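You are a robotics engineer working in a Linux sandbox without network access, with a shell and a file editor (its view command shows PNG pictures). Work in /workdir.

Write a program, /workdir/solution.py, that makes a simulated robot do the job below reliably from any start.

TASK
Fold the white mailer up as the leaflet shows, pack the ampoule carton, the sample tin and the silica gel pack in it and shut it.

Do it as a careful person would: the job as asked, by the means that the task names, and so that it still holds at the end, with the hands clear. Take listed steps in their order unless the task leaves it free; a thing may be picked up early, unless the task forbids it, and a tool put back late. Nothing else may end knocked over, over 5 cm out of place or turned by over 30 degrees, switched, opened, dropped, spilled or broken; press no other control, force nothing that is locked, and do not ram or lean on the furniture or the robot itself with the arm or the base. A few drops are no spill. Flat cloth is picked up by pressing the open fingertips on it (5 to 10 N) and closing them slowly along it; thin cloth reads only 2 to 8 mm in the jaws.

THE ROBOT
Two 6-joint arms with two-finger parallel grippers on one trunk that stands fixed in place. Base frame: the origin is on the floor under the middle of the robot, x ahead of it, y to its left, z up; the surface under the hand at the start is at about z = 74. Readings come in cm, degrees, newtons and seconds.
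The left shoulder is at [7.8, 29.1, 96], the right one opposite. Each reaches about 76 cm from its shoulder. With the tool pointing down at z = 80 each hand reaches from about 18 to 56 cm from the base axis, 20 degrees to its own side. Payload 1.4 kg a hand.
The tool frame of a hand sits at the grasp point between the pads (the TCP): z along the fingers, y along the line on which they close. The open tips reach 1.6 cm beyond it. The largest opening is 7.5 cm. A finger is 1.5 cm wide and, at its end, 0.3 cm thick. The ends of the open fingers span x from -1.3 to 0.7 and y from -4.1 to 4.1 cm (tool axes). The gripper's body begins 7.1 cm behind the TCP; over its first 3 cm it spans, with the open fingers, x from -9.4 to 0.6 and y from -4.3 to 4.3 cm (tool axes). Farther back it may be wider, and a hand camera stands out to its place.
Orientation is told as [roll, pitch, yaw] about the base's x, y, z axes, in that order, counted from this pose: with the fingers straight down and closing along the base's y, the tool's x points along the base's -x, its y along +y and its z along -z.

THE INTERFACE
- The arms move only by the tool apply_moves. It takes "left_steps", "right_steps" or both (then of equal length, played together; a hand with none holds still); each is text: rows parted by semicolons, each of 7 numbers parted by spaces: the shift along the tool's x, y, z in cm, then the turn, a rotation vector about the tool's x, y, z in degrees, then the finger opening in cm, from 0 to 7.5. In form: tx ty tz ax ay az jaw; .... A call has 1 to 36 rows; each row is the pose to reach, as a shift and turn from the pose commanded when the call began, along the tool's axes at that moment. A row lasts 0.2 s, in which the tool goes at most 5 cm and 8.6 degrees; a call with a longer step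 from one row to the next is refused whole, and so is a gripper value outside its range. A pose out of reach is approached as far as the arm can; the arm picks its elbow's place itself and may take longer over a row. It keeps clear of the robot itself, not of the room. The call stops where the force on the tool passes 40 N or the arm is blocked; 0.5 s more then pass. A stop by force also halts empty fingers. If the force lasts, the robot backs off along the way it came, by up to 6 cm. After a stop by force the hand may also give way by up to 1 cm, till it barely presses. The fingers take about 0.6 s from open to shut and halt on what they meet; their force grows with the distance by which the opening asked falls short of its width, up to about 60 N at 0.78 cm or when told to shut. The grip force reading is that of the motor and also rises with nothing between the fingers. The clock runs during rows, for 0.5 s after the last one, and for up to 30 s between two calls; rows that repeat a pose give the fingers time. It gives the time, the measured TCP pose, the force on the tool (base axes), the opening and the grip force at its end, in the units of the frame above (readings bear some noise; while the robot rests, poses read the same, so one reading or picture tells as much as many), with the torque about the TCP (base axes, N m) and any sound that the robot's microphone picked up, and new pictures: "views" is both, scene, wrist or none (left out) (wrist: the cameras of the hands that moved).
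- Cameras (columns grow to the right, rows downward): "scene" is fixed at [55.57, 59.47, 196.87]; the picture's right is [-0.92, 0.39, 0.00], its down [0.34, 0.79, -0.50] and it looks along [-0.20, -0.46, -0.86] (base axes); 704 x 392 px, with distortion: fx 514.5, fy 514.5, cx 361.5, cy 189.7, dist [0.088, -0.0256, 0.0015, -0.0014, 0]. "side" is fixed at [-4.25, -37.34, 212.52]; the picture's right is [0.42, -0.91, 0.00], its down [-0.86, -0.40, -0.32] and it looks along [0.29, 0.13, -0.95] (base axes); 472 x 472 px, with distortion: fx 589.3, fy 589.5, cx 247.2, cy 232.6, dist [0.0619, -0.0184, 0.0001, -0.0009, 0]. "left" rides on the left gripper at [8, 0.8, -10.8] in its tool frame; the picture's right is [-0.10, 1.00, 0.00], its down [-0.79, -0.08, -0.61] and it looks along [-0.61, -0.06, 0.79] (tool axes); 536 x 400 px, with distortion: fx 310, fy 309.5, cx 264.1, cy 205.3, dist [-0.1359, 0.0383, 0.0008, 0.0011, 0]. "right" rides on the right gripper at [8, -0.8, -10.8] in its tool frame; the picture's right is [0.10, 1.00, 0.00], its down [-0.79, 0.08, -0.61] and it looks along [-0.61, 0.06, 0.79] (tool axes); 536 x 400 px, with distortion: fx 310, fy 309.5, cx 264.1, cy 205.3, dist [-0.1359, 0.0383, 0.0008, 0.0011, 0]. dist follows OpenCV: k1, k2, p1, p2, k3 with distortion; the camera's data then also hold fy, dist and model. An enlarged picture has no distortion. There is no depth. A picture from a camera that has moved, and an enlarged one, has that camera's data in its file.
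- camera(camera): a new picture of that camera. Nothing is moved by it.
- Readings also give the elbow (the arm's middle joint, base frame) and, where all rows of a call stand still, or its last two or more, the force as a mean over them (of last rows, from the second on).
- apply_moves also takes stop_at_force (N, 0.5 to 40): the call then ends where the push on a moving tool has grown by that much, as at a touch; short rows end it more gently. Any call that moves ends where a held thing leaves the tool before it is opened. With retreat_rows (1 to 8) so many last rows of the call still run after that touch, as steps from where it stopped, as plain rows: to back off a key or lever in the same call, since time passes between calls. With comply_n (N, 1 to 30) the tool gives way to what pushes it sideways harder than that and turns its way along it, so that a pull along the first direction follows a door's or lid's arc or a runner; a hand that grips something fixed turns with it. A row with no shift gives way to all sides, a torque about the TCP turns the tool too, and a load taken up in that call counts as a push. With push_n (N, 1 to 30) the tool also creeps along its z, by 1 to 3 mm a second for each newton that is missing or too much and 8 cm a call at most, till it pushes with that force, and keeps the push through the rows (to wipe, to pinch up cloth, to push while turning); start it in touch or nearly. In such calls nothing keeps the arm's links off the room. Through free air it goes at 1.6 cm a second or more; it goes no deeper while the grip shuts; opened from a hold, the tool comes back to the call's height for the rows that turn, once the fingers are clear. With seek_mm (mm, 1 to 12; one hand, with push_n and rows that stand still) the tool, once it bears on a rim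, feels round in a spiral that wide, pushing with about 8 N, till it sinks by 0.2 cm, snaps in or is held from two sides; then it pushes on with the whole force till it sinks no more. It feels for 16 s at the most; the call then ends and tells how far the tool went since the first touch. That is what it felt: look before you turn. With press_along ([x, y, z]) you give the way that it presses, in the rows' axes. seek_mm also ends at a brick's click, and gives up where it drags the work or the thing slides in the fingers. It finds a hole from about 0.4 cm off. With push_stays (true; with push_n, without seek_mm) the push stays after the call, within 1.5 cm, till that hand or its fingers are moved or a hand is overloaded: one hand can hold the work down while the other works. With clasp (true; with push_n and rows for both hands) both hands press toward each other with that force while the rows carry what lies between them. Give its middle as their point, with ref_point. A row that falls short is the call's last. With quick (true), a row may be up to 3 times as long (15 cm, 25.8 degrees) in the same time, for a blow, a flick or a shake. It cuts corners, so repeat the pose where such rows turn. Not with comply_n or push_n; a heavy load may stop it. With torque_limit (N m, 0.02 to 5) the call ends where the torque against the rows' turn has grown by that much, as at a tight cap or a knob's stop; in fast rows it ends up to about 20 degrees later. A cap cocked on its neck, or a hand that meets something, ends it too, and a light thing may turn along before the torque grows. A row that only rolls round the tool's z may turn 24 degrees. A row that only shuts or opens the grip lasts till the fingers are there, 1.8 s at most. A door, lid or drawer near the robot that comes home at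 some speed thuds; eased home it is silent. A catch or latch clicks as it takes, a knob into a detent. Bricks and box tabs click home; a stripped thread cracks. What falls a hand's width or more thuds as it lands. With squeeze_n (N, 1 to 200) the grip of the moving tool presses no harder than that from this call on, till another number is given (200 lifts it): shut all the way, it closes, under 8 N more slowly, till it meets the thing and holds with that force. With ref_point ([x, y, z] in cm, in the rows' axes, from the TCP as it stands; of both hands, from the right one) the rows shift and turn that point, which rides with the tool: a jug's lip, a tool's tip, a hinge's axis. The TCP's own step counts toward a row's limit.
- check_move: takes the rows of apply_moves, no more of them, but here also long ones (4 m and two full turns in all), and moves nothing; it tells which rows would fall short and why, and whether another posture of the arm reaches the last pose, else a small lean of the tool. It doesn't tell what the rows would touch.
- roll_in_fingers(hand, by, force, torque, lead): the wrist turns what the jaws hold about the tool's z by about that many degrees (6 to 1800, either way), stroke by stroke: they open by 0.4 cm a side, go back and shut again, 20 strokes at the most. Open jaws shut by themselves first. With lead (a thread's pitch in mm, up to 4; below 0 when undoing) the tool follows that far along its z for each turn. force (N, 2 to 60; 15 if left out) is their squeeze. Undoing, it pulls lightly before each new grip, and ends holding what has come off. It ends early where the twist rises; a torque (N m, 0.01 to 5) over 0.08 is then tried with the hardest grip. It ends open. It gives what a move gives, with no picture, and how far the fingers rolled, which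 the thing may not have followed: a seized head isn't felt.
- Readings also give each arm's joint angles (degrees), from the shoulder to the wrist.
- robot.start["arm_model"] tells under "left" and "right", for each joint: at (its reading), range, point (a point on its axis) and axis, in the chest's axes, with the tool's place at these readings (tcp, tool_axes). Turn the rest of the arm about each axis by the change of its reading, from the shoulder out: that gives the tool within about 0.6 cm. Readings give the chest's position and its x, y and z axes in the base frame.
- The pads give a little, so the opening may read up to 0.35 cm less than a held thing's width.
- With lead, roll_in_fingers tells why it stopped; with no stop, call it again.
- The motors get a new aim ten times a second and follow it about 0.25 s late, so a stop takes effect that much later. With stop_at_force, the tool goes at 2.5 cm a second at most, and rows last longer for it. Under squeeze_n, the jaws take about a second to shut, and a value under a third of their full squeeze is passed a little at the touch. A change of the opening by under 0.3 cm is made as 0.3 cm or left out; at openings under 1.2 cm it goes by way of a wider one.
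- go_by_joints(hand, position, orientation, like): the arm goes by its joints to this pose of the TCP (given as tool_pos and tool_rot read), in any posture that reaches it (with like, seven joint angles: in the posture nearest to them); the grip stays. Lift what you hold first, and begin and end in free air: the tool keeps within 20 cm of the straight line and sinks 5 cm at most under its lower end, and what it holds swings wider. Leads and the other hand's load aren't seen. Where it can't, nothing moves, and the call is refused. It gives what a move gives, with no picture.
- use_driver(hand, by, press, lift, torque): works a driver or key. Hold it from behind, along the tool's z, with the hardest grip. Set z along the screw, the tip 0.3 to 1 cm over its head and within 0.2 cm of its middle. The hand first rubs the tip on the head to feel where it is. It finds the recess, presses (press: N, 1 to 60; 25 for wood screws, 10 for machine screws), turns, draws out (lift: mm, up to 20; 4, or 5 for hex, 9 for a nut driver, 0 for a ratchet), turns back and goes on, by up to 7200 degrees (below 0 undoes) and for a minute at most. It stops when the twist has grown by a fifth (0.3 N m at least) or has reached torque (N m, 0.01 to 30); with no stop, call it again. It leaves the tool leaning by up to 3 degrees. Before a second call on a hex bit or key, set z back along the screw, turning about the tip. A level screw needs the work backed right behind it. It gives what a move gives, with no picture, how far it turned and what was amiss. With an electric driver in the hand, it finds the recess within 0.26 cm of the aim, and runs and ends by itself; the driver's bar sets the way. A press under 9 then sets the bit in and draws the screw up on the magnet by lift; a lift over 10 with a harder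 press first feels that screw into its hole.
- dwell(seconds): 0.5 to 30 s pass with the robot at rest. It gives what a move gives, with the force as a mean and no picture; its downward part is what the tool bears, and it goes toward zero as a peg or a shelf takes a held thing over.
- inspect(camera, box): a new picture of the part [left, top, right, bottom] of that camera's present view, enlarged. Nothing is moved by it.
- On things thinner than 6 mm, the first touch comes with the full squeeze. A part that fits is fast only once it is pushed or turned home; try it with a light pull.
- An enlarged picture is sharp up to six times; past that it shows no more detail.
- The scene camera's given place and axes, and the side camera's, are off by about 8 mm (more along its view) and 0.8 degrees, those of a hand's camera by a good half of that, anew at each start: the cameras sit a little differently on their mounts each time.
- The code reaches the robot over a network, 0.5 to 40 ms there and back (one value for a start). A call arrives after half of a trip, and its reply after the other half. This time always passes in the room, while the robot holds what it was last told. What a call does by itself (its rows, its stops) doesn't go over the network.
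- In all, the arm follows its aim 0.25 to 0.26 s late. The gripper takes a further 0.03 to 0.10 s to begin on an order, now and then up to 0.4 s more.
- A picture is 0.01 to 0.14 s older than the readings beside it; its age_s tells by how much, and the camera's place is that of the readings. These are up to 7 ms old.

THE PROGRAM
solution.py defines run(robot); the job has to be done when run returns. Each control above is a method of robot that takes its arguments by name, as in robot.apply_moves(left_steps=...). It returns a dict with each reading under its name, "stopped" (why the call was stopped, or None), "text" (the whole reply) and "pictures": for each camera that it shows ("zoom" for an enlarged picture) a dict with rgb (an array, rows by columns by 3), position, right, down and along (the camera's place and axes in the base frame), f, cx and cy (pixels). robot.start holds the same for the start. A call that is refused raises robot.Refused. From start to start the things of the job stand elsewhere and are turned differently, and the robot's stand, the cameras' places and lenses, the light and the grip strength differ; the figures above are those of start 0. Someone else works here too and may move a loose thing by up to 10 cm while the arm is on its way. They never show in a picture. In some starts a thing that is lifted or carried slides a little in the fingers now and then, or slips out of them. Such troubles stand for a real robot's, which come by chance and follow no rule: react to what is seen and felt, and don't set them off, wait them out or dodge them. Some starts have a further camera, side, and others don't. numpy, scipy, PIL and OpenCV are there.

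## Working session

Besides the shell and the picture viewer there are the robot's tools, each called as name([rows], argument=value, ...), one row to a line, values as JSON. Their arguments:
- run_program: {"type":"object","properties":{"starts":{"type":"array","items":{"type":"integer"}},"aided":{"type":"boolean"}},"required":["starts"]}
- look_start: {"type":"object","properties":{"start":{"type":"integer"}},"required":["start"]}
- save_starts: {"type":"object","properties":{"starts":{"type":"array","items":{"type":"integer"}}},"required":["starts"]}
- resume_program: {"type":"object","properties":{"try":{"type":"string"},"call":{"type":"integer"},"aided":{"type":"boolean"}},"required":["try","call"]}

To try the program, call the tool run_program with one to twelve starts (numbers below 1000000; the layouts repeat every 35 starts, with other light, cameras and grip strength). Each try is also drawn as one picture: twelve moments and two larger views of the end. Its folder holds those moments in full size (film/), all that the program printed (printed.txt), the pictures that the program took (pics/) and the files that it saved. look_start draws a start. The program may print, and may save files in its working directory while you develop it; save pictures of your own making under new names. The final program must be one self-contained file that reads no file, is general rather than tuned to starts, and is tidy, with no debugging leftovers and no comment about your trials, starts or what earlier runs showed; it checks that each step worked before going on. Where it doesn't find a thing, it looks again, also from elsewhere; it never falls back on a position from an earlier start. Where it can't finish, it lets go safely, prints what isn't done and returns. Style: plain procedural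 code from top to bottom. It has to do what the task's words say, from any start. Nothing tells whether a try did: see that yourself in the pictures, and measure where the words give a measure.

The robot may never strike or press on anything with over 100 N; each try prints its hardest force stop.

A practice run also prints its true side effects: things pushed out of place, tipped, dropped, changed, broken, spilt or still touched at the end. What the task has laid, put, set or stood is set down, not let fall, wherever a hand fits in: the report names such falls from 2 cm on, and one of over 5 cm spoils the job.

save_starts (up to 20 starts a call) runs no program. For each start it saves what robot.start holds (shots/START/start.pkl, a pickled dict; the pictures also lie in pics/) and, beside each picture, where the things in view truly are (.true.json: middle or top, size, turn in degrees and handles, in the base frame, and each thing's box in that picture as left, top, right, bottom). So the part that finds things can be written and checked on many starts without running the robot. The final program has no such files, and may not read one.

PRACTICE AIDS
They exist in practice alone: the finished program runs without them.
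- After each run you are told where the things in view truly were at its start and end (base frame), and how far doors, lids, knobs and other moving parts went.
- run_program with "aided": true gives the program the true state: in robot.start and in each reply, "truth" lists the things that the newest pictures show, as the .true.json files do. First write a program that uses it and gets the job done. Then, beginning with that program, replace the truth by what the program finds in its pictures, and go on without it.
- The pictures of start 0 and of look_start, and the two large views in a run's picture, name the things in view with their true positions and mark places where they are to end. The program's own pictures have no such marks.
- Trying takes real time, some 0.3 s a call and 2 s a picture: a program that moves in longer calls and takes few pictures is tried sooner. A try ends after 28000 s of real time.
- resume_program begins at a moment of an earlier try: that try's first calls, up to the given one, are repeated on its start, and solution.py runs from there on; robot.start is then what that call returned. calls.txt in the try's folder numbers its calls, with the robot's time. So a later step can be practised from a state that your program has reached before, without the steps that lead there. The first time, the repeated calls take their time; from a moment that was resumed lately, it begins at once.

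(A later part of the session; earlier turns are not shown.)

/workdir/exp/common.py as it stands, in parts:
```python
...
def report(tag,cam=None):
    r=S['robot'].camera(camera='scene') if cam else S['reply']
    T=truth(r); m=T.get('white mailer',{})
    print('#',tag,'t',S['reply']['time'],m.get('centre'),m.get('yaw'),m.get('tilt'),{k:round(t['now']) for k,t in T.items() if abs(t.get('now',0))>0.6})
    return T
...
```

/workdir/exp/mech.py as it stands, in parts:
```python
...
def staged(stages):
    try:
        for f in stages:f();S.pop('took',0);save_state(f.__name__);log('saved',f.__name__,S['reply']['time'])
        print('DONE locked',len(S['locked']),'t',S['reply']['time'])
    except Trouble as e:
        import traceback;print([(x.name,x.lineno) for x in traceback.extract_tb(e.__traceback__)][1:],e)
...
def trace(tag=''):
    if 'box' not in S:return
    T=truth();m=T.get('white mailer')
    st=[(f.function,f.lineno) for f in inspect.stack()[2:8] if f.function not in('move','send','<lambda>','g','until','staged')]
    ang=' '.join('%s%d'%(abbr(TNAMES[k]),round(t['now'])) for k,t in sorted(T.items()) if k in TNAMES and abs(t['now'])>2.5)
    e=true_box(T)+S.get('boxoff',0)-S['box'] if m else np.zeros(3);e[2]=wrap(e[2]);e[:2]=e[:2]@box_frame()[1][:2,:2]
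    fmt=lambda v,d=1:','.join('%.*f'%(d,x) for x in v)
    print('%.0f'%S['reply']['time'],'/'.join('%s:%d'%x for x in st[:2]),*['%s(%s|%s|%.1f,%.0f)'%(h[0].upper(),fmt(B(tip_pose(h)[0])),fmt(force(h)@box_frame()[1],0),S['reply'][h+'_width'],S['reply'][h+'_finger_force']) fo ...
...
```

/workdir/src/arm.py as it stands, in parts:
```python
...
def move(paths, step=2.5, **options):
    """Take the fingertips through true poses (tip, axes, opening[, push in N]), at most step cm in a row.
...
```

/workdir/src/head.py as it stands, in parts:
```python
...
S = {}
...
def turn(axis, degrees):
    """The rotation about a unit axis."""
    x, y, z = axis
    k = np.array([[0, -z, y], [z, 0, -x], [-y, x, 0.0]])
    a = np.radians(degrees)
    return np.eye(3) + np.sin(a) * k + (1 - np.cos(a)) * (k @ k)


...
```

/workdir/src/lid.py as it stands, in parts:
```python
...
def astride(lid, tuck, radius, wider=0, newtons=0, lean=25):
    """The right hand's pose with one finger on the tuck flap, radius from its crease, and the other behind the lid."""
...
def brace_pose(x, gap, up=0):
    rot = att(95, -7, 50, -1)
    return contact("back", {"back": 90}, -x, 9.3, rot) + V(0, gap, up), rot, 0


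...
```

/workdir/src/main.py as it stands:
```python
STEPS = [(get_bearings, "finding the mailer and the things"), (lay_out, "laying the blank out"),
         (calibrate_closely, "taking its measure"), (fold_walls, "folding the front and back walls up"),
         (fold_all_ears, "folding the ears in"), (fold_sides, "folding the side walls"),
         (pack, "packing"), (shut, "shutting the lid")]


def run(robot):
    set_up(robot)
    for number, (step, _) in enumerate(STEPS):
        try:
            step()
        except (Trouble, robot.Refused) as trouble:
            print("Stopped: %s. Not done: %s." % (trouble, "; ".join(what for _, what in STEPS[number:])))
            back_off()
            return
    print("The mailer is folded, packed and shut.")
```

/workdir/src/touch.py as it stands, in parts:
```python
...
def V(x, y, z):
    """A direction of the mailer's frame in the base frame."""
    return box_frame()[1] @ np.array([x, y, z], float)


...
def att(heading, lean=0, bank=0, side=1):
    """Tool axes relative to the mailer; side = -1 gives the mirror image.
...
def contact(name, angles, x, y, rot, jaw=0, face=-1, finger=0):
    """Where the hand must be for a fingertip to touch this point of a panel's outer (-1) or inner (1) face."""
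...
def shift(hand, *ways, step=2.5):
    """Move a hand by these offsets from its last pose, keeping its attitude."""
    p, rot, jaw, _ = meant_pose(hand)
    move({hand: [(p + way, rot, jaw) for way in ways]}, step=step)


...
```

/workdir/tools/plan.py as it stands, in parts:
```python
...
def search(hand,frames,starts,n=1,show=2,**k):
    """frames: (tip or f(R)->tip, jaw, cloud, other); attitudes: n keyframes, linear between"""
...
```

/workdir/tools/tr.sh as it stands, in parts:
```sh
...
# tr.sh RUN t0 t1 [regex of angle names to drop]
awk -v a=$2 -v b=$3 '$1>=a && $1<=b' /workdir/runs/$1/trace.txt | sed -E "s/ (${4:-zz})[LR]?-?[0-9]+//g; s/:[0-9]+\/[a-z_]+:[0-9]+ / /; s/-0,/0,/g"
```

```bash
cd /workdir; for r in 130_start1028 130_start1030 130_start1029; do echo $r; awk '/fold_tuck/{f=1} f' runs/$r/trace.txt | sed -E 's/ (B9[01]|F(89|90)|[bf]e[LR](89|90)|I[LR]9[5-9]|O[LR]90|T[LR]8[0-4])//g; s#/[a-z_]+:[0-9]+##' | cut -c1-190 | head -28; done
```

```text
130_start1028
848 fold_tuck:2085 L(-5.3,5.9,11.3|-0,0,0|0.6,51) R(1.1,5.3,22.5|-1,-0,1|0.0,38) d -0.1,0.3,-0.1  WL172 WR91 t37 
852 fold_tuck:2087 L(-5.3,5.9,11.3|-1,1,0|0.6,51) R(1.3,4.2,16.6|0,-4,1|5.5,1) d 0.1,0.3,-0.1  WL172 WR91 t111 
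853 fold_tuck:2088 L(-5.3,5.9,11.3|-0,-1,-0|0.6,51) R(1.0,4.2,16.2|0,0,4|3.8,0) d 0.1,0.3,-0.1  WL172 WR91 t123 
855 shut_lid:2132 L(-5.3,5.7,11.3|-1,1,-0|0.6,51) R(1.0,3.9,17.1|0,-1,0|4.1,1) d -0.0,0.0,-0.3  WL172 WR91 t111 
856 set_jaw:644 L(-5.4,5.7,11.3|0,-1,0|2.0,0) R(1.0,3.9,17.1|0,0,0|4.1,1) d -0.0,0.0,-0.3  WL161 WR91 t111 
858 leave_wing:2048 L(-9.0,5.0,11.5|0,-2,0|5.6,0) R(1.0,3.9,17.1|-1,-0,0|4.1,1) d -0.0,0.0,-0.3  WL104 WR91 t111 
860 shift:639 L(-16.0,5.0,14.6|0,-1,1|5.6,0) R(1.0,3.9,17.1|0,-0,0|4.1,2) d -0.0,0.0,-0.3  WL104 WR91 t111 
866 square_wing:2099 L(-13.7,-0.6,12.7|0,1,0|0.0,39) R(1.0,3.9,17.1|-0,-0,0|4.1,2) d -0.0,0.0,-0.3  WL104 WR91 t110 
870 square_wing:2100 L(-4.9,2.3,12.7|-1,-1,0|0.0,39) R(1.0,3.9,17.1|-1,-0,1|4.1,2) d -0.0,0.0,-0.3  WL104 WR91 t110 
871 square_wing:2101 L(-7.3,1.1,12.6|1,-0,-2|0.0,40) R(1.0,3.9,17.1|-1,-0,1|4.1,2) d -0.0,0.0,-0.3  WL90 WR91 t110 
875 square_wing:2102 L(-14.5,-1.2,12.7|1,0,-1|0.0,39) R(1.0,3.9,17.1|-0,-0,1|4.1,1) d -0.0,0.0,-0.3  WL90 WR91 t110 
879 square_wing:2103 L(-20.2,2.0,15.9|1,-1,-1|0.0,39) R(1.0,3.9,17.1|-0,0,-0|4.1,1) d -0.0,0.0,-0.3  WL90 WR91 t110 
880 shut_lid:2135 L(-20.2,2.0,16.0|-1,-0,0|0.0,40) R(1.1,3.8,16.1|-1,-1,4|3.8,1) d -0.0,0.0,-0.3  WL90 l4 WR91 t122 
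882 swing:353 L(-20.2,5.9,11.9|1,-2,1|0.0,39) R(1.1,3.8,16.1|1,-0,4|3.8,0) d -0.0,0.0,-0.3  WL90 l4 WR91 t122 
884 swing:353 L(-13.1,8.8,5.7|1,0,0|0.0,39) R(1.1,3.8,16.1|1,-1,4|3.8,0) d -0.0,0.0,-0.3  WL90 l4 WR91 t122 
887 shut_lid:2139 L(-3.2,7.9,3.5|0,-1,0|0.0,39) R(0.9,3.8,16.1|0,-1,3|3.8,0) d -0.1,0.0,0.2  WL90 l4 WR91 t122 
888 shut_lid:2140 L(-3.1,6.8,3.4|-0,3,-1|0.0,40) R(0.9,3.8,16.1|1,0,3|3.8,0) d -0.1,0.0,0.2  WL90 l4 WR91 t122 
895 shut_lid:2143 L(-3.0,6.5,3.5|-1,-1,-1|0.0,39) R(0.7,-4.0,9.3|1,1,0|3.2,3) d -0.2,-1.4,-1.0  WL90 l62 WR91 t133 
896 shut_lid:2149 L(-3.0,6.5,3.5|0,-1,-0|0.0,39) R(0.1,-4.8,9.1|2,-1,3|6.0,2) d -0.5,-1.3,-1.0  WL90 l60 WR91 t100 
899 shut_lid:2150 L(-3.0,6.9,3.5|-0,0,0|0.0,39) R(-1.8,-3.0,8.7|-0,-1,2|6.0,1) d -2.1,0.2,-0.5  F91 WL90 l60 WR91 t107 TROUBLE stopped in row 11 (right hand): the force on the tool passed it
900 set_jaw:644 L(-2.9,6.9,3.5|1,2,0|1.5,0) R(-1.8,-3.1,8.7|0,-0,2|6.0,1) d -2.1,0.2,-0.5  F91 WL90 l60 WR91 t107 
904 shift:639 L(-14.6,8.2,13.9|0,1,-1|1.5,0) R(-1.8,-3.1,8.7|1,-0,2|6.0,1) d -2.1,0.1,-0.5  F91 WL90 l61 WR91 t106 
907 shift:639 L(-14.6,8.2,13.9|1,-1,-2|1.5,0) R(5.7,-5.9,13.8|-2,0,-0|5.9,1) d 1.9,-2.1,2.1  WL90 l40 WR91 t86 
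909 swing:353 L(-14.6,8.2,13.9|-1,1,-2|1.5,0) R(18.4,-4.2,15.8|-0,-1,-0|7.5,0) d 1.9,-2.1,2.1  WL90 WR91 t78 
912 swing:353 L(-18.0,-4.1,15.9|-0,0,0|7.5,0) R(18.4,-4.2,15.8|0,-2,-1|7.5,0) d 1.9,-2.1,2.1  WL90 WR91 t78 
916 swing:353 L(-19.9,-1.4,15.9|0,0,-0|7.5,0) R(18.3,-4.1,15.9|-1,0,-1|7.5,0) d 0.0,-0.1,0.0  WL90 WR91 
918 swing:353 L(-18.0,-4.0,16.2|0,0,1|7.5,0) R(18.3,-4.1,15.9|-1,0,-0|7.5,0) d 0.0,-0.1,0.0  WL90 WR91 
920 swing:353 L(-17.9,-4.1,16.1|0,2,1|7.5,0) R(18.3,-4.1,15.9|-0,0,0|7.5,0) d 0.1,-0.1,-0.1  WL90 WR91 
130_start1030
801 fold_tuck:2085 L(-5.2,5.9,11.5|0,1,-0|0.6,50) R(1.0,5.4,22.5|0,1,1|0.0,38) d 0.1,0.2,-0.0  WL172 WR91 t37 
804 fold_tuck:2087 L(-5.2,5.9,11.5|1,2,-0|0.6,50) R(1.4,4.2,16.7|3,-4,2|5.7,1) d 0.2,0.2,0.5  WL172 WR91 t109 
806 fold_tuck:2088 L(-5.2,5.9,11.5|-1,1,-1|0.6,50) R(1.1,4.2,16.1|-1,1,4|3.7,0) d 0.2,0.2,0.5  WL172 WR91 t123 
808 shut_lid:2132 L(-5.3,5.6,11.5|-1,1,-0|0.6,50) R(1.0,3.8,17.3|1,-1,1|4.4,1) d 0.1,-0.0,-0.0  WL172 WR91 t106 
809 set_jaw:644 L(-5.3,5.6,11.4|-1,-1,-0|2.0,0) R(1.0,3.8,17.3|1,-2,1|4.4,0) d 0.2,0.4,-2.4  WL152 WR91 t104 
811 leave_wing:2048 L(-8.9,5.1,11.4|1,-1,1|5.6,0) R(1.0,3.8,17.3|1,-1,1|4.4,1) d 0.2,0.4,-2.4  WL104 WR91 t104 
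812 shift:639 L(-15.8,5.0,14.5|1,-0,-1|5.6,0) R(1.0,3.8,17.3|1,-1,2|4.4,0) d 0.2,0.4,-2.4  WL104 WR91 t104 
819 square_wing:2099 L(-13.5,-0.7,12.7|-0,-0,2|0.0,41) R(1.0,3.8,17.4|2,0,1|4.4,0) d 0.2,0.4,-2.4  WL104 WR91 t104 
822 square_wing:2100 L(-4.6,2.5,12.8|-1,-1,2|0.0,42) R(1.0,3.8,17.4|0,0,1|4.4,0) d 0.2,0.4,-2.4  WL104 WR91 t103 
824 square_wing:2101 L(-7.2,1.2,12.6|1,0,-1|0.0,42) R(1.0,3.8,17.4|0,0,2|4.4,0) d 0.2,0.4,-2.4  WL90 WR91 t103 
828 square_wing:2102 L(-14.3,-1.2,12.7|2,-0,-1|0.0,42) R(1.0,3.8,17.4|1,-1,1|4.4,0) d 0.2,0.4,-2.4  WL90 WR91 t103 
832 square_wing:2103 L(-20.0,2.0,16.0|0,-2,-0|0.0,42) R(1.0,3.8,17.4|1,-0,2|4.4,1) d 0.2,0.4,-2.2  WL90 WR91 t103 
833 shut_lid:2135 L(-20.1,2.1,16.0|-0,-2,-0|0.0,42) R(1.1,3.8,16.0|-1,-1,4|3.7,0) d 0.2,0.4,-1.9  WL90 l6 WR91 t122 
835 swing:353 L(-20.0,6.1,12.0|0,-1,-0|0.0,41) R(1.1,3.8,16.0|-1,-1,3|3.7,0) d 0.2,0.4,-2.4  WL90 l6 WR91 t122 
837 swing:353 L(-13.0,8.8,5.6|-0,-2,1|0.0,42) R(1.1,3.8,16.0|-1,-1,3|3.7,1) d 0.2,0.4,-2.4  WL90 l5 WR91 t122 
840 shut_lid:2139 L(-3.1,7.8,3.5|0,-0,-0|0.0,42) R(1.0,3.5,16.0|-0,-1,3|3.7,1) d 0.2,-0.0,-0.2  WL90 l5 WR91 t122 
841 shut_lid:2140 L(-3.0,6.8,3.6|-1,-2,1|0.0,42) R(1.0,3.5,16.0|1,-0,2|3.7,0) d 0.2,-0.0,-0.2  WL90 l5 WR91 t122 
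847 shut_lid:2143 L(-3.0,6.7,3.5|-1,-2,1|0.0,42) R(0.8,-4.1,9.2|-1,1,1|3.3,3) d 0.2,-1.2,-0.2  WL90 l63 WR91 t131 
849 shut_lid:2149 L(-3.0,6.7,3.5|-0,-2,0|0.0,41) R(-0.0,-5.1,9.1|1,1,3|5.8,1) d -0.2,-1.1,-0.2  WL90 l63 WR91 t94 
851 shut_lid:2150 L(-3.0,6.7,3.5|-1,-2,1|0.0,42) R(0.1,-5.8,5.8|3,-4,16|6.2,3) d -0.2,-1.0,-0.2  F91 WL90 l85 WR91 t66 
853 shut_lid:2151 L(-3.0,6.7,3.5|-1,-2,1|0.0,42) R(0.0,-5.4,8.8|-0,-1,-2|5.9,0) d -0.2,-0.9,-0.2  F91 WL90 l69 WR91 t77 
854 shift:639 L(-3.0,6.7,3.5|-1,-0,1|0.0,42) R(0.1,-5.4,15.8|-0,-0,-1|5.9,0) d -0.2,-0.9,-0.7  WL90 l46 WR91 t77 
856 shift:639 L(-12.8,8.6,6.6|1,-2,0|0.0,42) R(0.1,-5.4,15.8|0,0,0|5.9,0) d -0.2,-0.9,-0.7  F91 WL90 l46 WR91 t77 
858 swing:353 L(-21.9,1.6,12.9|-0,1,-0|0.0,42) R(0.1,-5.4,15.9|-0,-0,0|5.9,0) d -0.2,-0.9,-0.5  F91 WL90 l46 WR91 t77 
860 swing:353 L(-21.9,1.6,12.9|1,1,1|0.0,42) R(18.0,-4.0,16.3|-0,2,0|7.5,0) d -0.2,-0.9,-0.5  WL90 WR91 
863 swing:353 L(-17.8,-3.9,16.0|1,2,-1|7.5,0) R(18.0,-4.0,16.3|-1,0,1|7.5,0) d -0.2,-0.9,-0.5  WL90 WR91 
866 swing:353 L(-17.8,-3.9,16.0|0,1,1|7.5,0) R(18.4,-3.1,16.3|-1,0,-0|7.5,0) d 0.1,-0.0,-0.2  WL90 WR91 
867 swing:353 L(-17.8,-3.9,16.0|1,2,0|7.5,0) R(18.0,-4.1,16.3|0,2,0|7.5,0) d 0.1,-0.0,-0.2  WL90 WR91 
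130_start1029
791 fold_tuck:2085 L(-5.4,5.9,11.2|-0,0,0|0.5,47) R(1.0,5.3,22.5|-0,1,1|0.0,45) d 0.1,0.3,-0.1  WL172 WR92 t38 
794 fold_tuck:2087 L(-5.4,5.9,11.2|0,1,-0|0.5,47) R(1.3,4.1,16.6|3,-5,1|5.6,1) d 0.2,0.3,-0.1  WL172 WR92 t110 
796 fold_tuck:2088 L(-5.4,5.9,11.2|-0,-1,0|0.5,46) R(1.1,4.1,16.1|1,0,2|3.7,1) d 0.2,0.3,-0.1  WL172 WR92 t124 
798 shut_lid:2132 L(-5.6,5.7,11.3|-0,-1,-0|0.5,47) R(0.9,3.9,17.2|-2,4,-0|4.1,1) d 0.0,0.1,-0.2  WL172 WR92 t110 
799 set_jaw:644 L(-5.6,5.7,11.3|-1,-1,1|2.1,0) R(1.0,3.9,17.4|2,-2,0|4.4,1) d 0.1,0.5,-2.5  WL149 WR92 t104 
801 leave_wing:2048 L(-9.0,5.1,11.5|1,-0,0|5.7,0) R(1.0,3.9,17.4|2,-2,-0|4.4,0) d 0.1,0.5,-2.5  WL104 WR92 t104 
802 shift:639 L(-15.9,5.1,14.6|1,-3,1|5.7,0) R(1.0,3.9,17.4|1,-2,1|4.4,0) d 0.1,0.5,-2.5  WL104 WR92 t104 
809 square_wing:2099 L(-13.6,-0.7,12.7|-0,0,1|0.0,44) R(1.0,3.9,17.4|1,-1,2|4.4,0) d 0.1,0.5,-2.5  WL104 WR92 t104 
812 square_wing:2100 L(-4.9,2.3,12.6|-1,-1,1|0.0,44) R(1.0,3.9,17.4|1,-1,1|4.4,0) d 0.1,0.5,-2.5  WL104 WR92 t103 
814 square_wing:2101 L(-7.3,1.1,12.6|2,1,-2|0.0,45) R(1.0,3.9,17.4|1,-1,2|4.4,0) d 0.1,0.5,-2.5  WL88 WR92 t103 
818 square_wing:2102 L(-14.4,-1.2,12.6|2,0,1|0.0,44) R(1.0,3.9,17.4|1,-0,2|4.4,0) d 0.1,0.5,-2.5  WL88 WR92 t103 
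822 square_wing:2103 L(-20.2,2.1,16.0|-0,-2,0|0.0,44) R(1.0,3.9,17.4|1,-1,2|4.4,0) d 0.1,0.5,-2.3  WL88 WR92 t103 
823 shut_lid:2135 L(-20.2,2.2,16.0|0,-1,-0|0.0,45) R(1.0,3.8,16.2|-0,-0,4|3.9,0) d 0.1,0.5,-2.0  WL88 l5 WR92 t119 
826 swing:353 L(-20.1,6.0,12.0|1,-1,0|0.0,44) R(1.0,3.8,16.2|-1,-0,4|3.9,0) d 0.1,0.5,-2.5  WL88 l6 WR92 t120 
828 swing:353 L(-13.2,8.8,5.4|0,-3,0|0.0,44) R(1.0,3.8,16.2|1,-1,2|3.9,1) d 0.1,0.5,-2.5  WL88 l6 WR92 t120 
830 shut_lid:2139 L(-3.3,7.8,3.2|1,-2,-0|0.0,44) R(0.9,3.4,16.1|-0,-1,4|3.9,0) d 0.2,0.0,-0.2  WL88 l6 WR92 t120 
831 shut_lid:2140 L(-3.2,6.8,3.1|-1,3,-1|0.0,44) R(0.9,3.4,16.1|1,-1,4|3.9,0) d 0.2,0.0,-0.2  WL88 l6 WR92 t120 
838 shut_lid:2143 L(-3.1,6.5,3.3|-0,-0,-1|0.0,45) R(0.8,-4.0,9.3|1,1,1|3.2,4) d 0.2,-1.1,-0.2  WL89 l64 WR92 t131 
839 shut_lid:2149 L(-3.1,6.5,3.3|-0,-0,-0|0.0,44) R(0.0,-4.7,9.1|3,-1,3|6.0,1) d -0.1,-0.9,-0.2  WL89 l61 WR92 t105 
842 shut_lid:2150 L(-3.1,6.5,3.3|-0,2,-1|0.0,44) R(0.2,-6.1,5.3|3,-2,8|6.0,1) d -0.0,-1.1,-0.2  WL89 l91 WR92 t88 
843 shut_lid:2151 L(-3.1,6.5,3.3|-1,1,0|0.0,44) R(0.1,-5.3,8.6|-1,-1,-1|6.0,0) d -0.0,-1.1,-0.2  WL89 l91 WR92 t88 
844 shift:639 L(-3.1,6.5,3.3|0,1,-1|0.0,45) R(0.0,-5.3,15.7|-1,-0,-1|6.0,0) d -0.0,-1.1,-0.2  WL89 l91 t88 
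846 shift:639 L(-12.8,8.6,6.7|1,-5,1|0.0,45) R(0.0,-5.3,15.7|-0,-0,-2|6.0,0) d -0.0,-1.1,-0.2  WL89 l91 t88 
848 swing:353 L(-21.9,2.0,12.9|-1,2,0|0.0,44) R(0.0,-5.3,15.7|-1,-0,-0|6.0,0) d -0.0,-1.1,0.3  WL89 l91 WR92 t88 
850 swing:353 L(-21.9,2.0,12.9|-1,2,-1|0.0,45) R(18.0,-3.9,16.0|-1,2,0|7.5,0) d -0.0,-1.1,0.1  WL89 WR92 
853 swing:353 L(-18.0,-3.9,16.0|0,1,-0|7.5,0) R(18.0,-3.9,16.0|-2,1,0|7.5,0) d -0.0,-1.1,0.1  WL89 WR92 
```

```bash
cd /workdir && cat > tools/lidend.py <<'EOF'
import glob,re,sys
for f in sorted(glob.glob('runs/%s_start*/trace.txt'%sys.argv[1])):
    L=open(f).read().split('\n')
    for i,l in enumerate(L):
        m=re.search(r' l(\d+) ',l+' ')
        if 'shut_lid' in l.split(' L(')[0]+'' or 'job' in l.split(' L(')[0]:
            r=re.search(r'R\(([-\d.]+),([-\d.]+),([-\d.]+)\|',l)
            if r and float(r.group(2))<-2 and abs(float(r.group(1)))<3 and float(r.group(3))>7:
                o=[]
                for k in L[i-1:i+3]:
                    g=lambda n:(re.search(r' %s(-?\d+)\b'%n,k) or [0,'-'])[1]
                    o.append('%s d%s l%s t%s'%(re.search(r'R\((.*?)\)',k).group(1),re.search(r' d (\S+)',k).group(1),g('l'),g('t')))
                print(f.split('/')[1][:3],f.split('start')[1].split('/')[0],o[0].split()[-2:],' || '.join(o[1:3]),'||',o[3].split()[-2:],'Lf',re.search(r'L\((.*?)\)',L[i]).group(1));break
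EOF
python3 tools/lidend.py '1[123]?'
```

```text
110 106 ['l-', 't125'] 0.7,-4.0,9.0|-2,1,-1|3.1,3 d-0.1,0.1,3.0 l68 t114 || -0.0,-4.7,9.1|1,0,3|6.0,1 d-0.3,-0.0,2.5 l64 t105 || ['l91', 't88'] Lf -3.1,6.7,3.2|0,3,-2|0.0,44
110 109 ['l-', 't123'] 0.8,-4.1,9.1|-3,1,1|3.3,3 d-0.2,0.2,5.3 l69 t106 || 0.1,-4.9,9.1|3,-1,1|6.0,0 d-0.2,0.1,5.3 l65 t105 || ['l91', 't88'] Lf -3.2,6.7,3.3|0,3,-0|0.0,40
110 110 ['l-', 't124'] 0.9,-3.9,9.1|-1,1,-0|3.2,3 d-0.1,0.0,2.0 l67 t115 || 0.1,-4.8,9.0|4,-2,4|6.0,1 d-0.2,0.0,2.5 l65 t105 || ['l91', 't88'] Lf -3.2,6.7,3.4|1,-0,-0|0.0,37
110 113 ['l-', 't122'] 0.8,-3.8,9.2|-2,1,1|3.3,3 d0.1,-0.2,1.7 l66 t115 || 0.1,-4.8,9.0|2,-0,1|6.0,0 d-0.0,-0.1,1.7 l65 t105 || ['l91', 't88'] Lf -3.0,6.6,3.5|-1,0,-2|0.0,40
110 114 ['l-', 't123'] 0.8,-4.1,9.1|-1,3,-0|3.1,0 d-0.5,0.3,7.2 l70 t104 || 0.1,-4.7,9.1|3,-0,2|6.0,1 d-0.7,0.2,6.7 l65 t105 || ['l91', 't88'] Lf -3.1,6.8,3.3|-1,2,-1|0.0,43
110 116 ['l-', 't126'] 0.9,-3.9,9.1|-1,1,0|3.3,1 d-0.1,0.2,7.3 l68 t107 || 0.0,-4.7,9.0|2,-1,2|6.0,1 d-0.2,0.1,6.8 l65 t105 || ['l91', 't88'] Lf -3.2,6.7,3.4|-1,3,-0|0.0,42
110 117 ['l-', 't124'] 0.9,-4.1,9.0|-1,1,0|3.2,4 d-0.2,-0.0,4.9 l69 t110 || 0.1,-4.7,9.1|2,-0,1|6.0,1 d-0.4,-0.1,4.4 l64 t105 || ['l91', 't88'] Lf -3.1,6.5,3.4|0,3,-1|0.0,40
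114 111 ['l-', 't123'] 0.8,-4.1,9.1|-0,2,0|3.3,2 d-0.4,-0.1,3.1 l68 t110 || 0.1,-4.9,9.0|2,-2,1|6.0,0 d-0.5,-0.1,3.1 l65 t105 || ['l91', 't88'] Lf -3.2,6.6,3.5|-0,-2,1|0.0,46
114 118 ['l-', 't125'] 0.8,-3.9,9.1|-1,1,2|3.2,2 d-0.1,-0.0,3.9 l68 t114 || 0.1,-4.6,9.1|2,0,1|6.0,1 d-0.3,-0.1,4.4 l63 t105 || ['l91', 't88'] Lf -3.1,6.6,3.4|-1,2,0|0.0,35
114 119 ['l3', 't122'] 0.8,-4.1,9.1|-1,1,0|3.3,3 d-0.3,0.0,4.6 l68 t109 || 0.0,-5.0,9.1|2,-1,3|6.0,0 d-0.4,-0.1,4.6 l65 t105 || ['l91', 't88'] Lf -3.1,6.7,3.4|-0,2,-0|0.0,46
114 121 ['l-', 't123'] 0.8,-4.2,9.0|2,-1,-0|3.1,0 d-0.4,0.4,9.5 l71 t103 || -0.1,-5.3,8.9|2,-1,0|6.0,0 d-0.4,0.4,9.5 l71 t103 || ['l91', 't88'] Lf -3.3,6.6,3.1|0,2,-0|0.0,45
114 122 ['l-', 't122'] 0.8,-3.9,9.1|-1,1,0|3.3,4 d-0.0,-0.1,2.5 l68 t117 || 0.1,-4.7,9.1|2,-1,2|6.0,0 d-0.1,-0.2,2.0 l63 t105 || ['l91', 't88'] Lf -3.1,6.5,3.4|-0,1,0|0.0,42
116 112 ['l-', 't123'] 0.9,-4.0,9.1|-1,0,-0|3.2,2 d-0.2,0.3,6.0 l69 t105 || 0.1,-4.8,9.2|3,-0,2|6.1,1 d-0.3,0.2,5.8 l64 t105 || ['l91', 't88'] Lf -3.1,6.7,3.4|0,0,-1|0.0,39
116 120 ['l-', 't122'] 0.9,-3.8,9.1|1,-0,1|3.3,2 d-0.1,0.2,6.7 l68 t109 || 0.1,-4.5,9.1|2,-0,2|6.0,1 d-0.3,0.1,6.7 l63 t105 || ['l91', 't88'] Lf -3.1,6.6,3.4|-0,3,-1|0.0,42
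116 123 ['l-', 't124'] 0.8,-3.7,9.0|-2,1,1|3.3,3 d-0.3,0.1,5.1 l69 t113 || 0.1,-4.7,9.0|2,0,0|6.0,0 d-0.5,-0.1,5.1 l65 t105 || ['l91', 't88'] Lf -3.1,6.6,3.4|-1,1,-1|0.0,38
116 124 ['l-', 't123'] 0.7,-4.0,9.1|-3,1,0|3.3,3 d0.0,-0.1,3.1 l67 t115 || 0.1,-4.7,9.2|0,1,1|6.0,1 d-0.2,-0.2,2.6 l63 t105 || ['l91', 't88'] Lf -3.1,6.7,3.3|0,2,-1|0.0,40
116 125 ['l-', 't124'] 0.9,-4.0,9.2|-1,1,-0|3.3,2 d-0.2,0.1,4.1 l69 t108 || 0.0,-4.8,9.1|1,-1,3|6.0,1 d-0.3,0.0,4.1 l65 t105 || ['l91', 't88'] Lf -3.1,6.7,3.3|0,3,-1|0.0,46
116 126 ['l-', 't122'] 0.9,-3.9,9.0|-1,1,1|3.2,0 d-0.6,0.4,8.6 l70 t104 || 0.0,-4.6,9.2|1,-1,0|6.0,0 d-0.7,0.2,8.6 l64 t105 || ['l91', 't88'] Lf -3.0,6.7,3.4|0,1,-1|0.0,42
116 127 ['l-', 't122'] 0.8,-4.0,9.1|1,1,1|3.3,2 d-0.2,-0.0,5.0 l68 t111 || 0.2,-4.7,9.1|2,0,3|6.0,1 d-0.3,-0.1,5.0 l64 t105 || ['l91', 't88'] Lf -3.1,6.5,3.3|1,3,-0|0.0,42
119 128 ['l-', 't124'] 0.8,-4.0,9.1|-0,1,0|3.1,3 d-0.3,0.0,4.8 l68 t112 || 0.0,-4.9,9.1|2,-0,3|6.0,1 d-0.5,0.0,4.8 l65 t105 || ['l91', 't88'] Lf -3.0,6.6,3.6|-0,-2,1|0.0,39
119 129 ['l-', 't122'] 0.9,-3.9,9.0|-2,2,0|3.3,3 d-0.1,0.2,3.2 l68 t111 || 0.1,-4.7,9.0|2,0,1|6.0,0 d-0.3,0.2,3.1 l65 t105 || ['l91', 't88'] Lf -3.0,6.7,3.5|-0,-1,1|0.0,42
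119 130 ['l-', 't125'] 0.9,-4.1,9.0|-0,-0,-1|3.2,0 d-0.1,0.3,8.5 l70 t104 || 0.0,-4.8,9.1|2,-1,0|6.0,1 d-0.2,0.2,8.3 l65 t105 || ['l91', 't88'] Lf -3.0,6.6,3.4|-1,1,-0|0.0,40
119 132 ['l-', 't124'] 0.7,-3.8,9.2|-1,2,0|3.3,4 d-0.1,-0.2,1.8 l66 t119 || 0.1,-4.5,9.2|1,-0,2|6.0,0 d-0.2,-0.2,1.3 l62 t105 || ['l91', 't88'] Lf -3.0,6.6,3.5|-0,1,0|0.0,41
119 133 ['l-', 't123'] 0.8,-4.2,9.1|0,-0,-0|3.2,1 d-0.1,0.2,4.8 l69 t104 || -0.0,-4.9,9.1|2,-1,1|6.0,1 d-0.4,0.1,4.6 l65 t105 || ['l91', 't88'] Lf -3.0,6.6,3.5|0,1,0|0.0,39
119 134 ['l-', 't123'] 0.8,-4.1,9.2|-1,2,-0|3.2,4 d-0.0,-0.1,4.2 l68 t111 || 0.0,-4.9,9.1|2,-1,3|6.0,1 d-0.1,0.0,4.2 l65 t105 || ['l91', 't88'] Lf -3.1,6.6,3.4|0,2,-1|0.0,41
120 108 ['l-', 't124'] 0.9,-4.0,8.9|-0,0,0|3.3,1 d-0.3,0.4,7.1 l70 t105 || 0.0,-4.7,9.1|2,-1,1|6.0,1 d-0.4,0.3,7.1 l65 t105 || ['l91', 't88'] Lf -3.1,6.7,3.5|0,1,1|0.0,40
120 135 ['l-', 't123'] 0.8,-4.1,9.1|-0,1,1|3.1,4 d-0.1,-0.0,3.1 l68 t112 || 0.2,-4.8,9.1|2,-1,2|6.0,0 d-0.2,-0.0,3.6 l65 t105 || ['l91', 't88'] Lf -3.1,6.5,3.4|0,0,-1|0.0,38
120 136 ['l-', 't122'] 0.9,-4.0,9.0|2,-0,0|3.3,0 d-0.6,0.3,6.6 l69 t104 || 0.2,-4.6,9.2|3,-0,3|6.0,1 d-0.7,0.2,6.2 l64 t105 || ['l91', 't88'] Lf -3.0,6.7,3.5|-1,-0,-2|0.0,36
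120 137 ['l-', 't122'] 0.8,-4.0,9.1|0,1,1|3.3,2 d-0.1,-0.0,4.4 l68 t110 || -0.0,-4.7,9.2|3,-1,3|6.0,1 d-0.3,-0.1,4.4 l64 t105 || ['l91', 't88'] Lf -3.1,6.6,3.3|-0,-1,0|0.0,43
120 138 ['l-', 't122'] 0.9,-4.1,9.0|-1,0,-0|3.2,1 d-0.6,0.2,8.2 l69 t104 || 0.1,-4.8,9.1|1,-0,0|6.0,1 d-0.7,0.1,8.0 l65 t105 || ['l91', 't88'] Lf -3.1,6.6,3.4|-0,2,-1|0.0,39
120 139 ['l-', 't124'] 0.8,-4.1,9.0|-1,1,-1|3.2,1 d-0.2,0.2,6.2 l69 t104 || -0.1,-4.8,9.2|2,-0,1|6.0,1 d-0.4,0.1,6.2 l64 t105 || ['l91', 't88'] Lf -3.1,6.6,3.4|0,1,-1|0.0,42
125 1012 ['l-', 't122'] 0.9,-4.0,9.1|-2,1,1|3.3,2 d-0.2,0.2,5.1 l69 t106 || 0.1,-4.9,9.0|2,-1,2|6.1,1 d-0.4,0.1,5.1 l65 t105 || ['l91', 't88'] Lf -3.0,6.7,3.5|-0,0,-0|0.0,40
125 1013 ['l-', 't123'] 0.9,-4.2,9.0|1,0,1|3.3,0 d-0.5,0.1,5.7 l69 t104 || 0.2,-4.8,9.1|1,0,2|6.0,1 d-0.6,0.0,5.7 l65 t105 || ['l91', 't88'] Lf -3.0,6.6,3.4|0,2,-1|0.0,25
125 1014 ['l-', 't123'] 1.0,-3.9,9.0|0,-0,1|3.3,2 d-0.0,0.2,5.0 l69 t109 || 0.0,-4.7,9.0|1,-0,2|6.0,0 d-0.2,0.1,5.5 l65 t105 || ['l91', 't88'] Lf -3.0,6.7,3.3|0,2,-1|0.0,42
125 1015 ['l-', 't123'] 0.8,-4.1,9.1|0,1,1|3.2,2 d-0.1,-0.0,4.4 l67 t109 || -0.1,-5.0,9.0|2,-1,3|6.0,0 d-0.3,-0.1,3.9 l65 t105 || ['l91', 't88'] Lf -3.1,6.6,3.3|-0,0,-2|0.0,46
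125 1016 ['l-', 't124'] 1.0,-4.0,8.9|-2,0,1|3.3,0 d-0.2,0.2,7.3 l70 t104 || 0.0,-4.7,9.1|2,0,1|6.0,1 d-0.3,0.1,7.3 l64 t105 || ['l91', 't88'] Lf -3.0,6.7,3.3|-1,3,-0|0.0,40
125 1017 ['l-', 't123'] 0.9,-3.9,9.0|-1,1,1|3.3,3 d-0.2,0.2,7.3 l69 t107 || 0.1,-4.8,9.1|2,-1,2|6.0,0 d-0.3,0.1,7.3 l65 t105 || ['l91', 't88'] Lf -3.1,6.6,3.4|-1,-1,0|0.0,39
125 1018 ['l-', 't125'] 0.8,-4.1,8.9|-2,1,-0|3.3,0 d-0.2,0.3,7.1 l70 t103 || 0.1,-4.9,9.2|3,-0,1|6.0,0 d-0.4,0.2,7.1 l65 t105 || ['l91', 't88'] Lf -3.1,6.7,3.4|1,0,0|0.0,40
125 1019 ['l-', 't122'] 0.8,-4.1,9.1|-0,2,0|3.3,3 d-0.0,-0.0,3.3 l68 t112 || 0.0,-4.8,9.0|0,0,3|6.0,1 d-0.1,0.1,3.8 l65 t105 || ['l91', 't88'] Lf -3.0,6.6,3.4|-0,3,-0|0.0,29
128 1019 ['l6', 't119'] 0.7,-4.0,9.2|-1,1,1|3.2,3 d-0.0,-1.0,0.2 l64 t129 || 0.2,-4.8,9.2|2,-1,1|6.0,1 d-0.1,-0.9,0.2 l60 t105 || ['l91', 't88'] Lf -3.1,6.4,3.4|1,2,-1|0.0,39
129 1020 ['l5', 't122'] 0.7,-3.9,9.2|-1,1,1|3.1,3 d-0.3,-0.9,-0.7 l64 t128 || 0.1,-4.7,9.2|3,-1,2|6.0,0 d-0.5,-0.8,-0.0 l61 t105 || ['l91', 't88'] Lf -3.1,6.4,3.3|-1,0,-1|0.0,41
129 1021 ['l3', 't121'] 0.8,-4.0,9.1|-0,1,0|3.3,3 d-0.0,-1.1,0.6 l64 t130 || 0.1,-4.8,9.1|2,-1,2|6.0,1 d-0.3,-1.1,0.1 l60 t105 || ['l91', 't89'] Lf -3.1,6.5,3.4|-1,1,-0|0.0,45
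129 1023 ['l5', 't121'] 0.7,-3.9,9.3|-2,1,0|3.3,3 d0.1,-1.0,0.2 l64 t130 || 0.1,-4.7,9.2|2,-0,1|6.0,1 d-0.1,-0.9,-0.3 l61 t105 || ['l91', 't88'] Lf -3.1,6.7,3.4|0,1,-0|0.0,40
129 1024 ['l4', 't121'] 0.7,-4.0,9.3|-2,0,1|3.2,3 d-0.0,-1.1,0.1 l63 t131 || 0.0,-4.7,9.2|3,-0,4|6.0,1 d-0.2,-1.0,0.1 l60 t105 || ['l91', 't88'] Lf -3.1,6.5,3.3|0,2,-0|0.0,42
129 1025 ['l5', 't120'] 0.7,-3.9,9.3|-2,1,0|3.3,4 d-0.1,-1.2,-1.4 l62 t133 || 0.1,-4.7,9.1|3,-1,3|6.1,1 d-0.3,-1.0,-0.7 l59 t106 || ['l91', 't88'] Lf -3.1,6.5,3.4|0,0,-1|0.0,40
130 1022 ['l4', 't121'] 0.7,-4.0,9.3|-1,2,1|3.2,3 d-0.1,-1.1,-1.0 l64 t129 || 0.1,-4.8,9.2|2,-0,2|6.0,0 d-0.3,-1.0,-1.0 l60 t105 || ['l91', 't88'] Lf -3.0,6.7,3.4|-1,-0,-0|0.0,42
130 1026 ['l4', 't123'] 0.7,-3.9,9.2|-1,2,1|3.3,2 d0.1,-1.1,-0.5 l64 t131 || 0.1,-4.7,9.1|2,-0,2|6.0,1 d-0.2,-1.1,-0.5 l61 t105 || ['l91', 't88'] Lf -3.2,6.6,3.3|1,2,-1|0.0,38
130 1027 ['l4', 't121'] 0.6,-3.8,9.3|-1,1,1|3.3,2 d-0.1,-1.2,-0.6 l62 t133 || 0.1,-4.7,9.1|1,-0,3|6.0,1 d-0.5,-1.1,-0.1 l60 t100 || ['l91', 't88'] Lf -3.0,6.7,3.4|0,2,-1|0.0,40
130 1028 ['l4', 't122'] 0.7,-4.0,9.3|1,1,0|3.2,3 d-0.2,-1.4,-1.0 l62 t133 || 0.1,-4.8,9.1|2,-1,3|6.0,2 d-0.5,-1.3,-1.0 l60 t100 || ['l60', 't107'] Lf -3.0,6.5,3.5|-1,-1,-1|0.0,39
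130 1029 ['l6', 't120'] 0.8,-4.0,9.3|1,1,1|3.2,4 d0.2,-1.1,-0.2 l64 t131 || 0.0,-4.7,9.1|3,-1,3|6.0,1 d-0.1,-0.9,-0.2 l61 t105 || ['l91', 't88'] Lf -3.1,6.5,3.3|-0,-0,-1|0.0,45
130 1030 ['l5', 't122'] 0.8,-4.1,9.2|-1,1,1|3.3,3 d0.2,-1.2,-0.2 l63 t131 || -0.0,-5.1,9.1|1,1,3|5.8,1 d-0.2,-1.1,-0.2 l63 t94 || ['l85', 't66'] Lf -3.0,6.7,3.5|-1,-2,1|0.0,42
```

```bash
cd /workdir && cat src/model.py; ls runs/129_start1020 | head -30; tools/rp.sh 130_start1028 2>&1 | head; cat tools/rp.sh; grep -n "shut_lid\|saved pack" runs/130_start1028/detail.txt | cut -c1-250
```

```text
# ---------------------------------------------------------------- the mailer's shape
TABLE = 74.0
CARD = 0.25


def mirrored(outline):
    return [(-x, y) for x, y in outline]


def flipped(outline):
    return [(x, -y) for x, y in outline]


def make_panels():
    """Name -> (parent, point on the crease, crease direction, outline), all as on the flat blank.

    x runs to the mailer's right and y toward its lid. A positive angle folds a panel up."""
    ear = [(9.0, 6.15), (14.2, 6.25), (14.55, 6.65), (14.55, 10.6), (12.05, 12.0), (9.0, 12.25)]
    wall = [(9.32, -6.05), (15.83, -6.05), (15.83, 6.05), (9.32, 6.05)]
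    top = [(15.83, -5.7), (16.5, -5.7), (16.5, 5.7), (15.83, 5.7)]
    inner = [(16.5, -5.68), (22.92, -5.37), (22.92, 5.37), (16.5, 5.68)]
    wing = [(8.21, 12.65), (9.8, 13.1), (11.2, 14.1), (12.6, 15.7), (13.88, 17.7), (13.88, 21.45), (8.21, 23.4)]
    tuck = [(7.83, 23.84), (7.83, 27.8), (7.25, 29.1), (5.9, 29.7)]
    notch = [(1.0, -12.42), (0.7, -11.7), (0.0, -11.42), (-0.7, -11.7), (-1.0, -12.42)]
    panels = {
        "base": (None, (0, -5.9), (1, 0), [(-9.32, -5.9), (9.32, -5.9), (9.32, 5.9), (-9.32, 5.9)]),
        "front": ("base", (0, -5.9), (-1, 0), [(-9.0, -12.42), (-9.0, -5.9), (9.0, -5.9), (9.0, -12.42)] + notch),
        "back": ("base", (0, 5.9), (1, 0), [(-9.0, 5.9), (9.0, 5.9), (9.0, 12.4), (-9.0, 12.4)]),
        "lid": ("back", (0, 12.4), (1, 0), [(-8.21, 12.4), (8.21, 12.4), (8.21, 23.84), (-8.21, 23.84)]),
        "tuck": ("lid", (0, 23.84), (1, 0), tuck + mirrored(tuck)[::-1]),
    }
    for name, s in (("R", 1), ("L", -1)):
        side = list if s > 0 else mirrored
        panels["front ear " + name] = ("front", (9.0 * s, 0), (0, -s), side(flipped(ear)))
        panels["back ear " + name] = ("back", (9.0 * s, 0), (0, -s), side(ear))
        panels["wall " + name] = ("base", (9.32 * s, 0), (0, -s), side(wall))
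        panels["top " + name] = ("wall " + name, (15.83 * s, 0), (0, -s), side(top))
        panels["inner " + name] = ("top " + name, (16.5 * s, 0), (0, -s), side(inner))
        panels["wing " + name] = ("lid", (8.21 * s, 0), (0, -s), side(wing))
    return panels


PANELS = make_panels()


def panel_frames(angles):
    """Name -> (rotation, shift) that take a panel from the flat blank to its place when the creases have these angles."""
    frames = {}
    for name, (parent, point, direction, _) in PANELS.items():
        rot, shift = frames.get(parent, (np.eye(3), np.zeros(3)))
        bend, point = turn((*direction, 0), angles.get(name, 0)), np.array([*point, CARD / 2])
        frames[name] = (rot @ bend, shift + rot @ (point - bend @ point))
    return frames


def on_panel(name, angles, x, y, off=0.0):
    """Where a point of a panel is in the mailer's frame; off leads from the card's middle to its inner face."""
    rot, shift = panel_frames(angles)[name]
    return rot @ (x, y, CARD / 2 + off) + shift
calibrate_closely.pkl
calls.txt
detail.txt
film
film.png
fold_all_ears.pkl
fold_sides.pkl
fold_walls.pkl
get_bearings.pkl
lay_out.pkl
pack.pkl
pics
printed.txt
shut.pkl
snap01.pkl
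snap02.pkl
snap03.pkl
snap04.pkl
snap05.pkl
snap06.pkl
snap07.pkl
snap08.pkl
snap09.pkl
snap10.pkl
snap11.pkl
snap12.pkl
snap13.pkl
snap14.pkl
snap15.pkl
snap16.pkl
   add_sightings t25 [4 4 1] of 9 off [0.25 0.27 0.31] misfit [0.2 0.6 0.6 0.7 0.5 0.4 0.7 0.3 0.6]
   find_thing t25 carton True [34.8 20.6 36. ] err [-0.1  0.  -1.3] tilt 0
   find_thing t25 gel pack True [ 41.7 -37.8 154.5] err [ 0.2 -0.2 -0.8] tilt 0
   find_thing t25 tin True [48.7 30.8  0. ] err [-0.3  0.1  0. ] tilt 0
   work_place t25 (array([ 38.3,   0. , -85.5]), array([ 25.5, -66. ,  83.5,  43. ]))
   find_thing t36 carton True [34.7 20.6 37.5] err [-0.2  0.   0.2] tilt 0
   pick_up t41 ('carton', (0, 15, 0), 4.13, 74.54, array([0.2, 0.5, 0.9]))
   set_down t51 ('carton', array([37.16, 35.  , 74.48]))
   find_thing t51 carton True [37.1 34.9 -1.5] err [-0.1  0.1 -1.8] tilt 0
   slide t71 [-2.85  3.43 16.03]
#!/bin/bash
# rp.sh RUN SNAP : the call number at which a survey ended
t=$(grep "^$2 " /workdir/runs/$1/detail.txt | grep -o " t[0-9]*" | head -1 | tr -d ' t'); grep "^$2 " /workdir/runs/$1/detail.txt | cut -c1-110
awk -v t=$t '{for(i=2;i<=NF;i++) if($i ~ /^[0-9]+\.[0-9]+$/){ if($i>t-1.6 && $i<t+2.5) print substr($0,1,70); break}}' /workdir/runs/$1/calls.txt
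89:saved pack 766.8
91:56 hold_tray/shut_lid t776 [ 35.3   0.2 -92.2] 376/497   [0.06 0.07 0.26] {'feR': 90, 'F': 90, 'IR': 98, 'TR': 81, 'OR': 90, 'beR': 90, 'B': 89, 'WL': 25, 'feL': 90, 'TL': 82, 'IL': 98} 0
92:57 stand_lid/shut_lid t792 [ 35.2   0.1 -92.3] 300/359   [0.06 0.12 0.26] {'feR': 90, 'F': 90, 'IR': 98, 'TR': 81, 'OR': 90, 'WL': 27, 'beR': 90, 'B': 91, 'beL': 90, 'TL': 82, 'feL': 90} 0
93:58 shut_lid/shut t809 [ 35.3  -0.2 -92.4] 286/392   [0.08 0.1  0.28] {'WL': 172, 'TL': 82, 'beL': 90, 'IL': 98, 'OL': 90, 'B': 91, 'feL': 90, 'TR': 82} 0
94:59 shut_lid/shut t827 [ 34.9  -0.3 -91.6] 329/391 WR87  [0.08 0.11 0.29] {'WL': 172, 'TL': 82, 'WR': 91, 'beL': 90, 'IL': 98, 'OL': 90, 'B': 91, 'TR': 82, 'feL': 90} 0
95:60 shut_lid/shut t853 [ 35.2  -0.3 -91.4] 238/283 t121  [0.08 0.11 0.37] {'WL': 172, 't': 123, 'WR': 91, 'TL': 82, 'beL': 90, 'IL': 98, 'OL': 90, 'B': 91, 'feL': 90, 'TR': 82} 0
96:61 shut_lid/shut t884 [ 35.2  -0.4 -91.9] 149/220  l-1(true 4)  [0.09 0.13 0.49] {'t': 122, 'l': 4, 'WR': 91, 'beL': 90, 'WL': 90, 'TL': 82, 'OL': 90, 'IL': 98, 'TR': 82, 'feL': 90, 'B': 91} 0
97:TROUBLE t 899.2 [('send', 2379), ('move', 327), ('move', 2366), ('shut_lid', 2150)] ['stopped in row 11 (right hand): the force on the tool passed its limit at 40 N (the readings are from after the stop); the commanded pose is now the measured one
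```

```bash
cd /workdir && grep -n "shut_lid" runs/130_start1030/detail.txt | cut -c1-100; grep -n "def restore" -A22 exp/*.py | grep -v "^exp/common_old" | cut -c1-200 | head -40; sed -n 1,40p build.py; tools/rp.sh 130_start1028 61; n=$(grep "shut_lid/shut" runs/130_start1030/detail.txt | tail -1 | cut -d' ' -f1); tools/rp.sh 130_start1030 $n
```

```text
81:49 hold_tray/shut_lid t723 [ 35.1   0.5 -92.3] 349/441   [0.08 0.06 0.26] {'feR': 90, 'F': 90, 'T
82:50 stand_lid/shut_lid t740 [ 35.1   0.5 -92.5] 455/539   [0.05 0.06 0.2 ] {'feR': 90, 'F': 90, 'T
83:51 shut_lid/shut t762 [ 35.1   0.2 -92.7] 429/524   [0.06 0.07 0.22] {'WL': 172, 'TL': 81, 'beL':
84:52 shut_lid/shut t780 [ 35.    0.1 -92.1] 461/561 WR92  [0.06 0.07 0.22] {'WL': 172, 'TL': 81, 'W
85:53 shut_lid/shut t806 [ 35.3  -0.  -91.6] 306/354 t122  [0.06 0.09 0.27] {'WL': 172, 't': 123, 'W
86:54 shut_lid/shut t837 [ 35.7  -0.  -93.8] 325/393  l-1(true 5)  [0.05 0.06 0.24] {'t': 122, 'l': 
import sys,pickle,base64
# build.py exp/file.py [state.pkl]   or   build.py final
parts=open('src/ORDER').read().split()
txt='\n\n'.join(open(f'src/{p}.py').read() for p in parts)
if sys.argv[1]=='final': txt+='\n\n'+open('src/main.py').read()
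else:
    txt+='\n\n'+open('exp/common.py').read()+open('exp/mech.py').read()
    if len(sys.argv)>2:
        txt+='\nSTATE=%r\ndef restore(robot):\n    import base64\n    S.update(pickle.loads(base64.b64decode(STATE)));S.update(robot=robot,reply=robot.start);S.setdefault("meant",{})\n'%base64.b64encode(open(sys.argv[2],'rb').read())
    if len(sys.argv)>3:
        d=pickle.load(open(sys.argv[3],'rb'))
        txt+='    S.update(box=np.array(%r),angles=%r,meant={})\n    for h in HANDS:take_up_aim(h)\n'%([float(v) for v in d['box']],{k:float(v) for k,v in d['ang'].items()})
    txt+='\n\n'+open(sys.argv[1]).read()
open('solution.py','w').write(txt)
compile(txt,'solution.py','exec')
61 shut_lid/shut t884 [ 35.2  -0.4 -91.9] 149/220  l-1(true 4)  [0.09 0.13 0.49] {'t': 122, 'l': 4, 'WR': 91, 
605 884.5 s apply_moves
606 884.5 s camera
607 884.5 s camera
608 884.6 s inspect
54 shut_lid/shut t837 [ 35.7  -0.  -93.8] 325/393  l-1(true 5)  [0.05 0.06 0.24] {'t': 122, 'l': 5, 'beL': 90,
561 837.4 s apply_moves
562 837.4 s camera
563 837.5 s camera
564 837.5 s inspect
```

```bash
cd /workdir && cat > exp/n3.py <<'EOF'
def job():
    move({"right": [astride(0, 126, 4.2)] * 2}, step=0.6)
    move({"left": [brace_pose(8, 1.5), brace_pose(3, 1.2)]}, step=1.5)
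    move({"left": [brace_pose(3, -0.2)]}, step=0.4)
    S['slow']=1
    knots = ((10, 126, 4.2), (22, 124, 3.9), (35, 122, 3.5), (48, 120, 3.1), (55, 120, 2.9), (62, 120, 2.7),
             (69, 120, 2.5), (75, 115, 2.2))
    print([round(astride(*k)[2],2) for k in knots],[round(astride(*k)[2],2) for k in ((69, 126, 3.2), (71, 110, 2.8), (71, 100, 2.6))])
    move({"right": [astride(*knot) for knot in knots]}, step=0.6)
    rot = turn(V(1, 0, 0), 25) @ att(180, 25)

    def on_lid(angle, newtons=0):
        return contact("lid", {"back": 90, "lid": angle}, 0, 21.6, rot, 6, finger=-1), rot, 6, -newtons * Z
    S['slow']=0
    move({"right": [on_lid(76,2)]}, step=0.5)
    move({"right": [on_lid(81, 3), on_lid(86, 4), on_lid(91, 6), on_lid(92, 10), on_lid(92, 10)]}, step=0.4)
    move({"right": [on_lid(85), on_lid(70)]}, step=1)
    shift("right", 7 * Z)
    shift("left", V(0, 1.5, 0), V(-10, 2, 3))
    S['reply']=S['robot'].dwell(seconds=30);report('dwell',1)
def run(robot):
    restore(robot);S['jaw']={'left':0,'right':3.7}
    staged([job])
EOF
cat > tools/lt.sh <<'EOF'
#!/bin/bash
sed -E 's/ (B9[01]|F(89|90)|[bf]e[LR](89|90)|I[LR]9[5-9]|O[LR]90|T[LR]8[0-4])//g; s#/[a-z_]+:[0-9]+##; s/L\([^|]*\|([^|]*)\|[^)]*\)/L(\1)/' /workdir/runs/$1/trace.txt | cut -c1-190 | tail -${2:-20}
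EOF
chmod +x tools/lt.sh; python3 build.py exp/n3.py runs/130_start1030/pack.pkl runs/130_start1030/snap54.pkl
```

```text
(no output)
```

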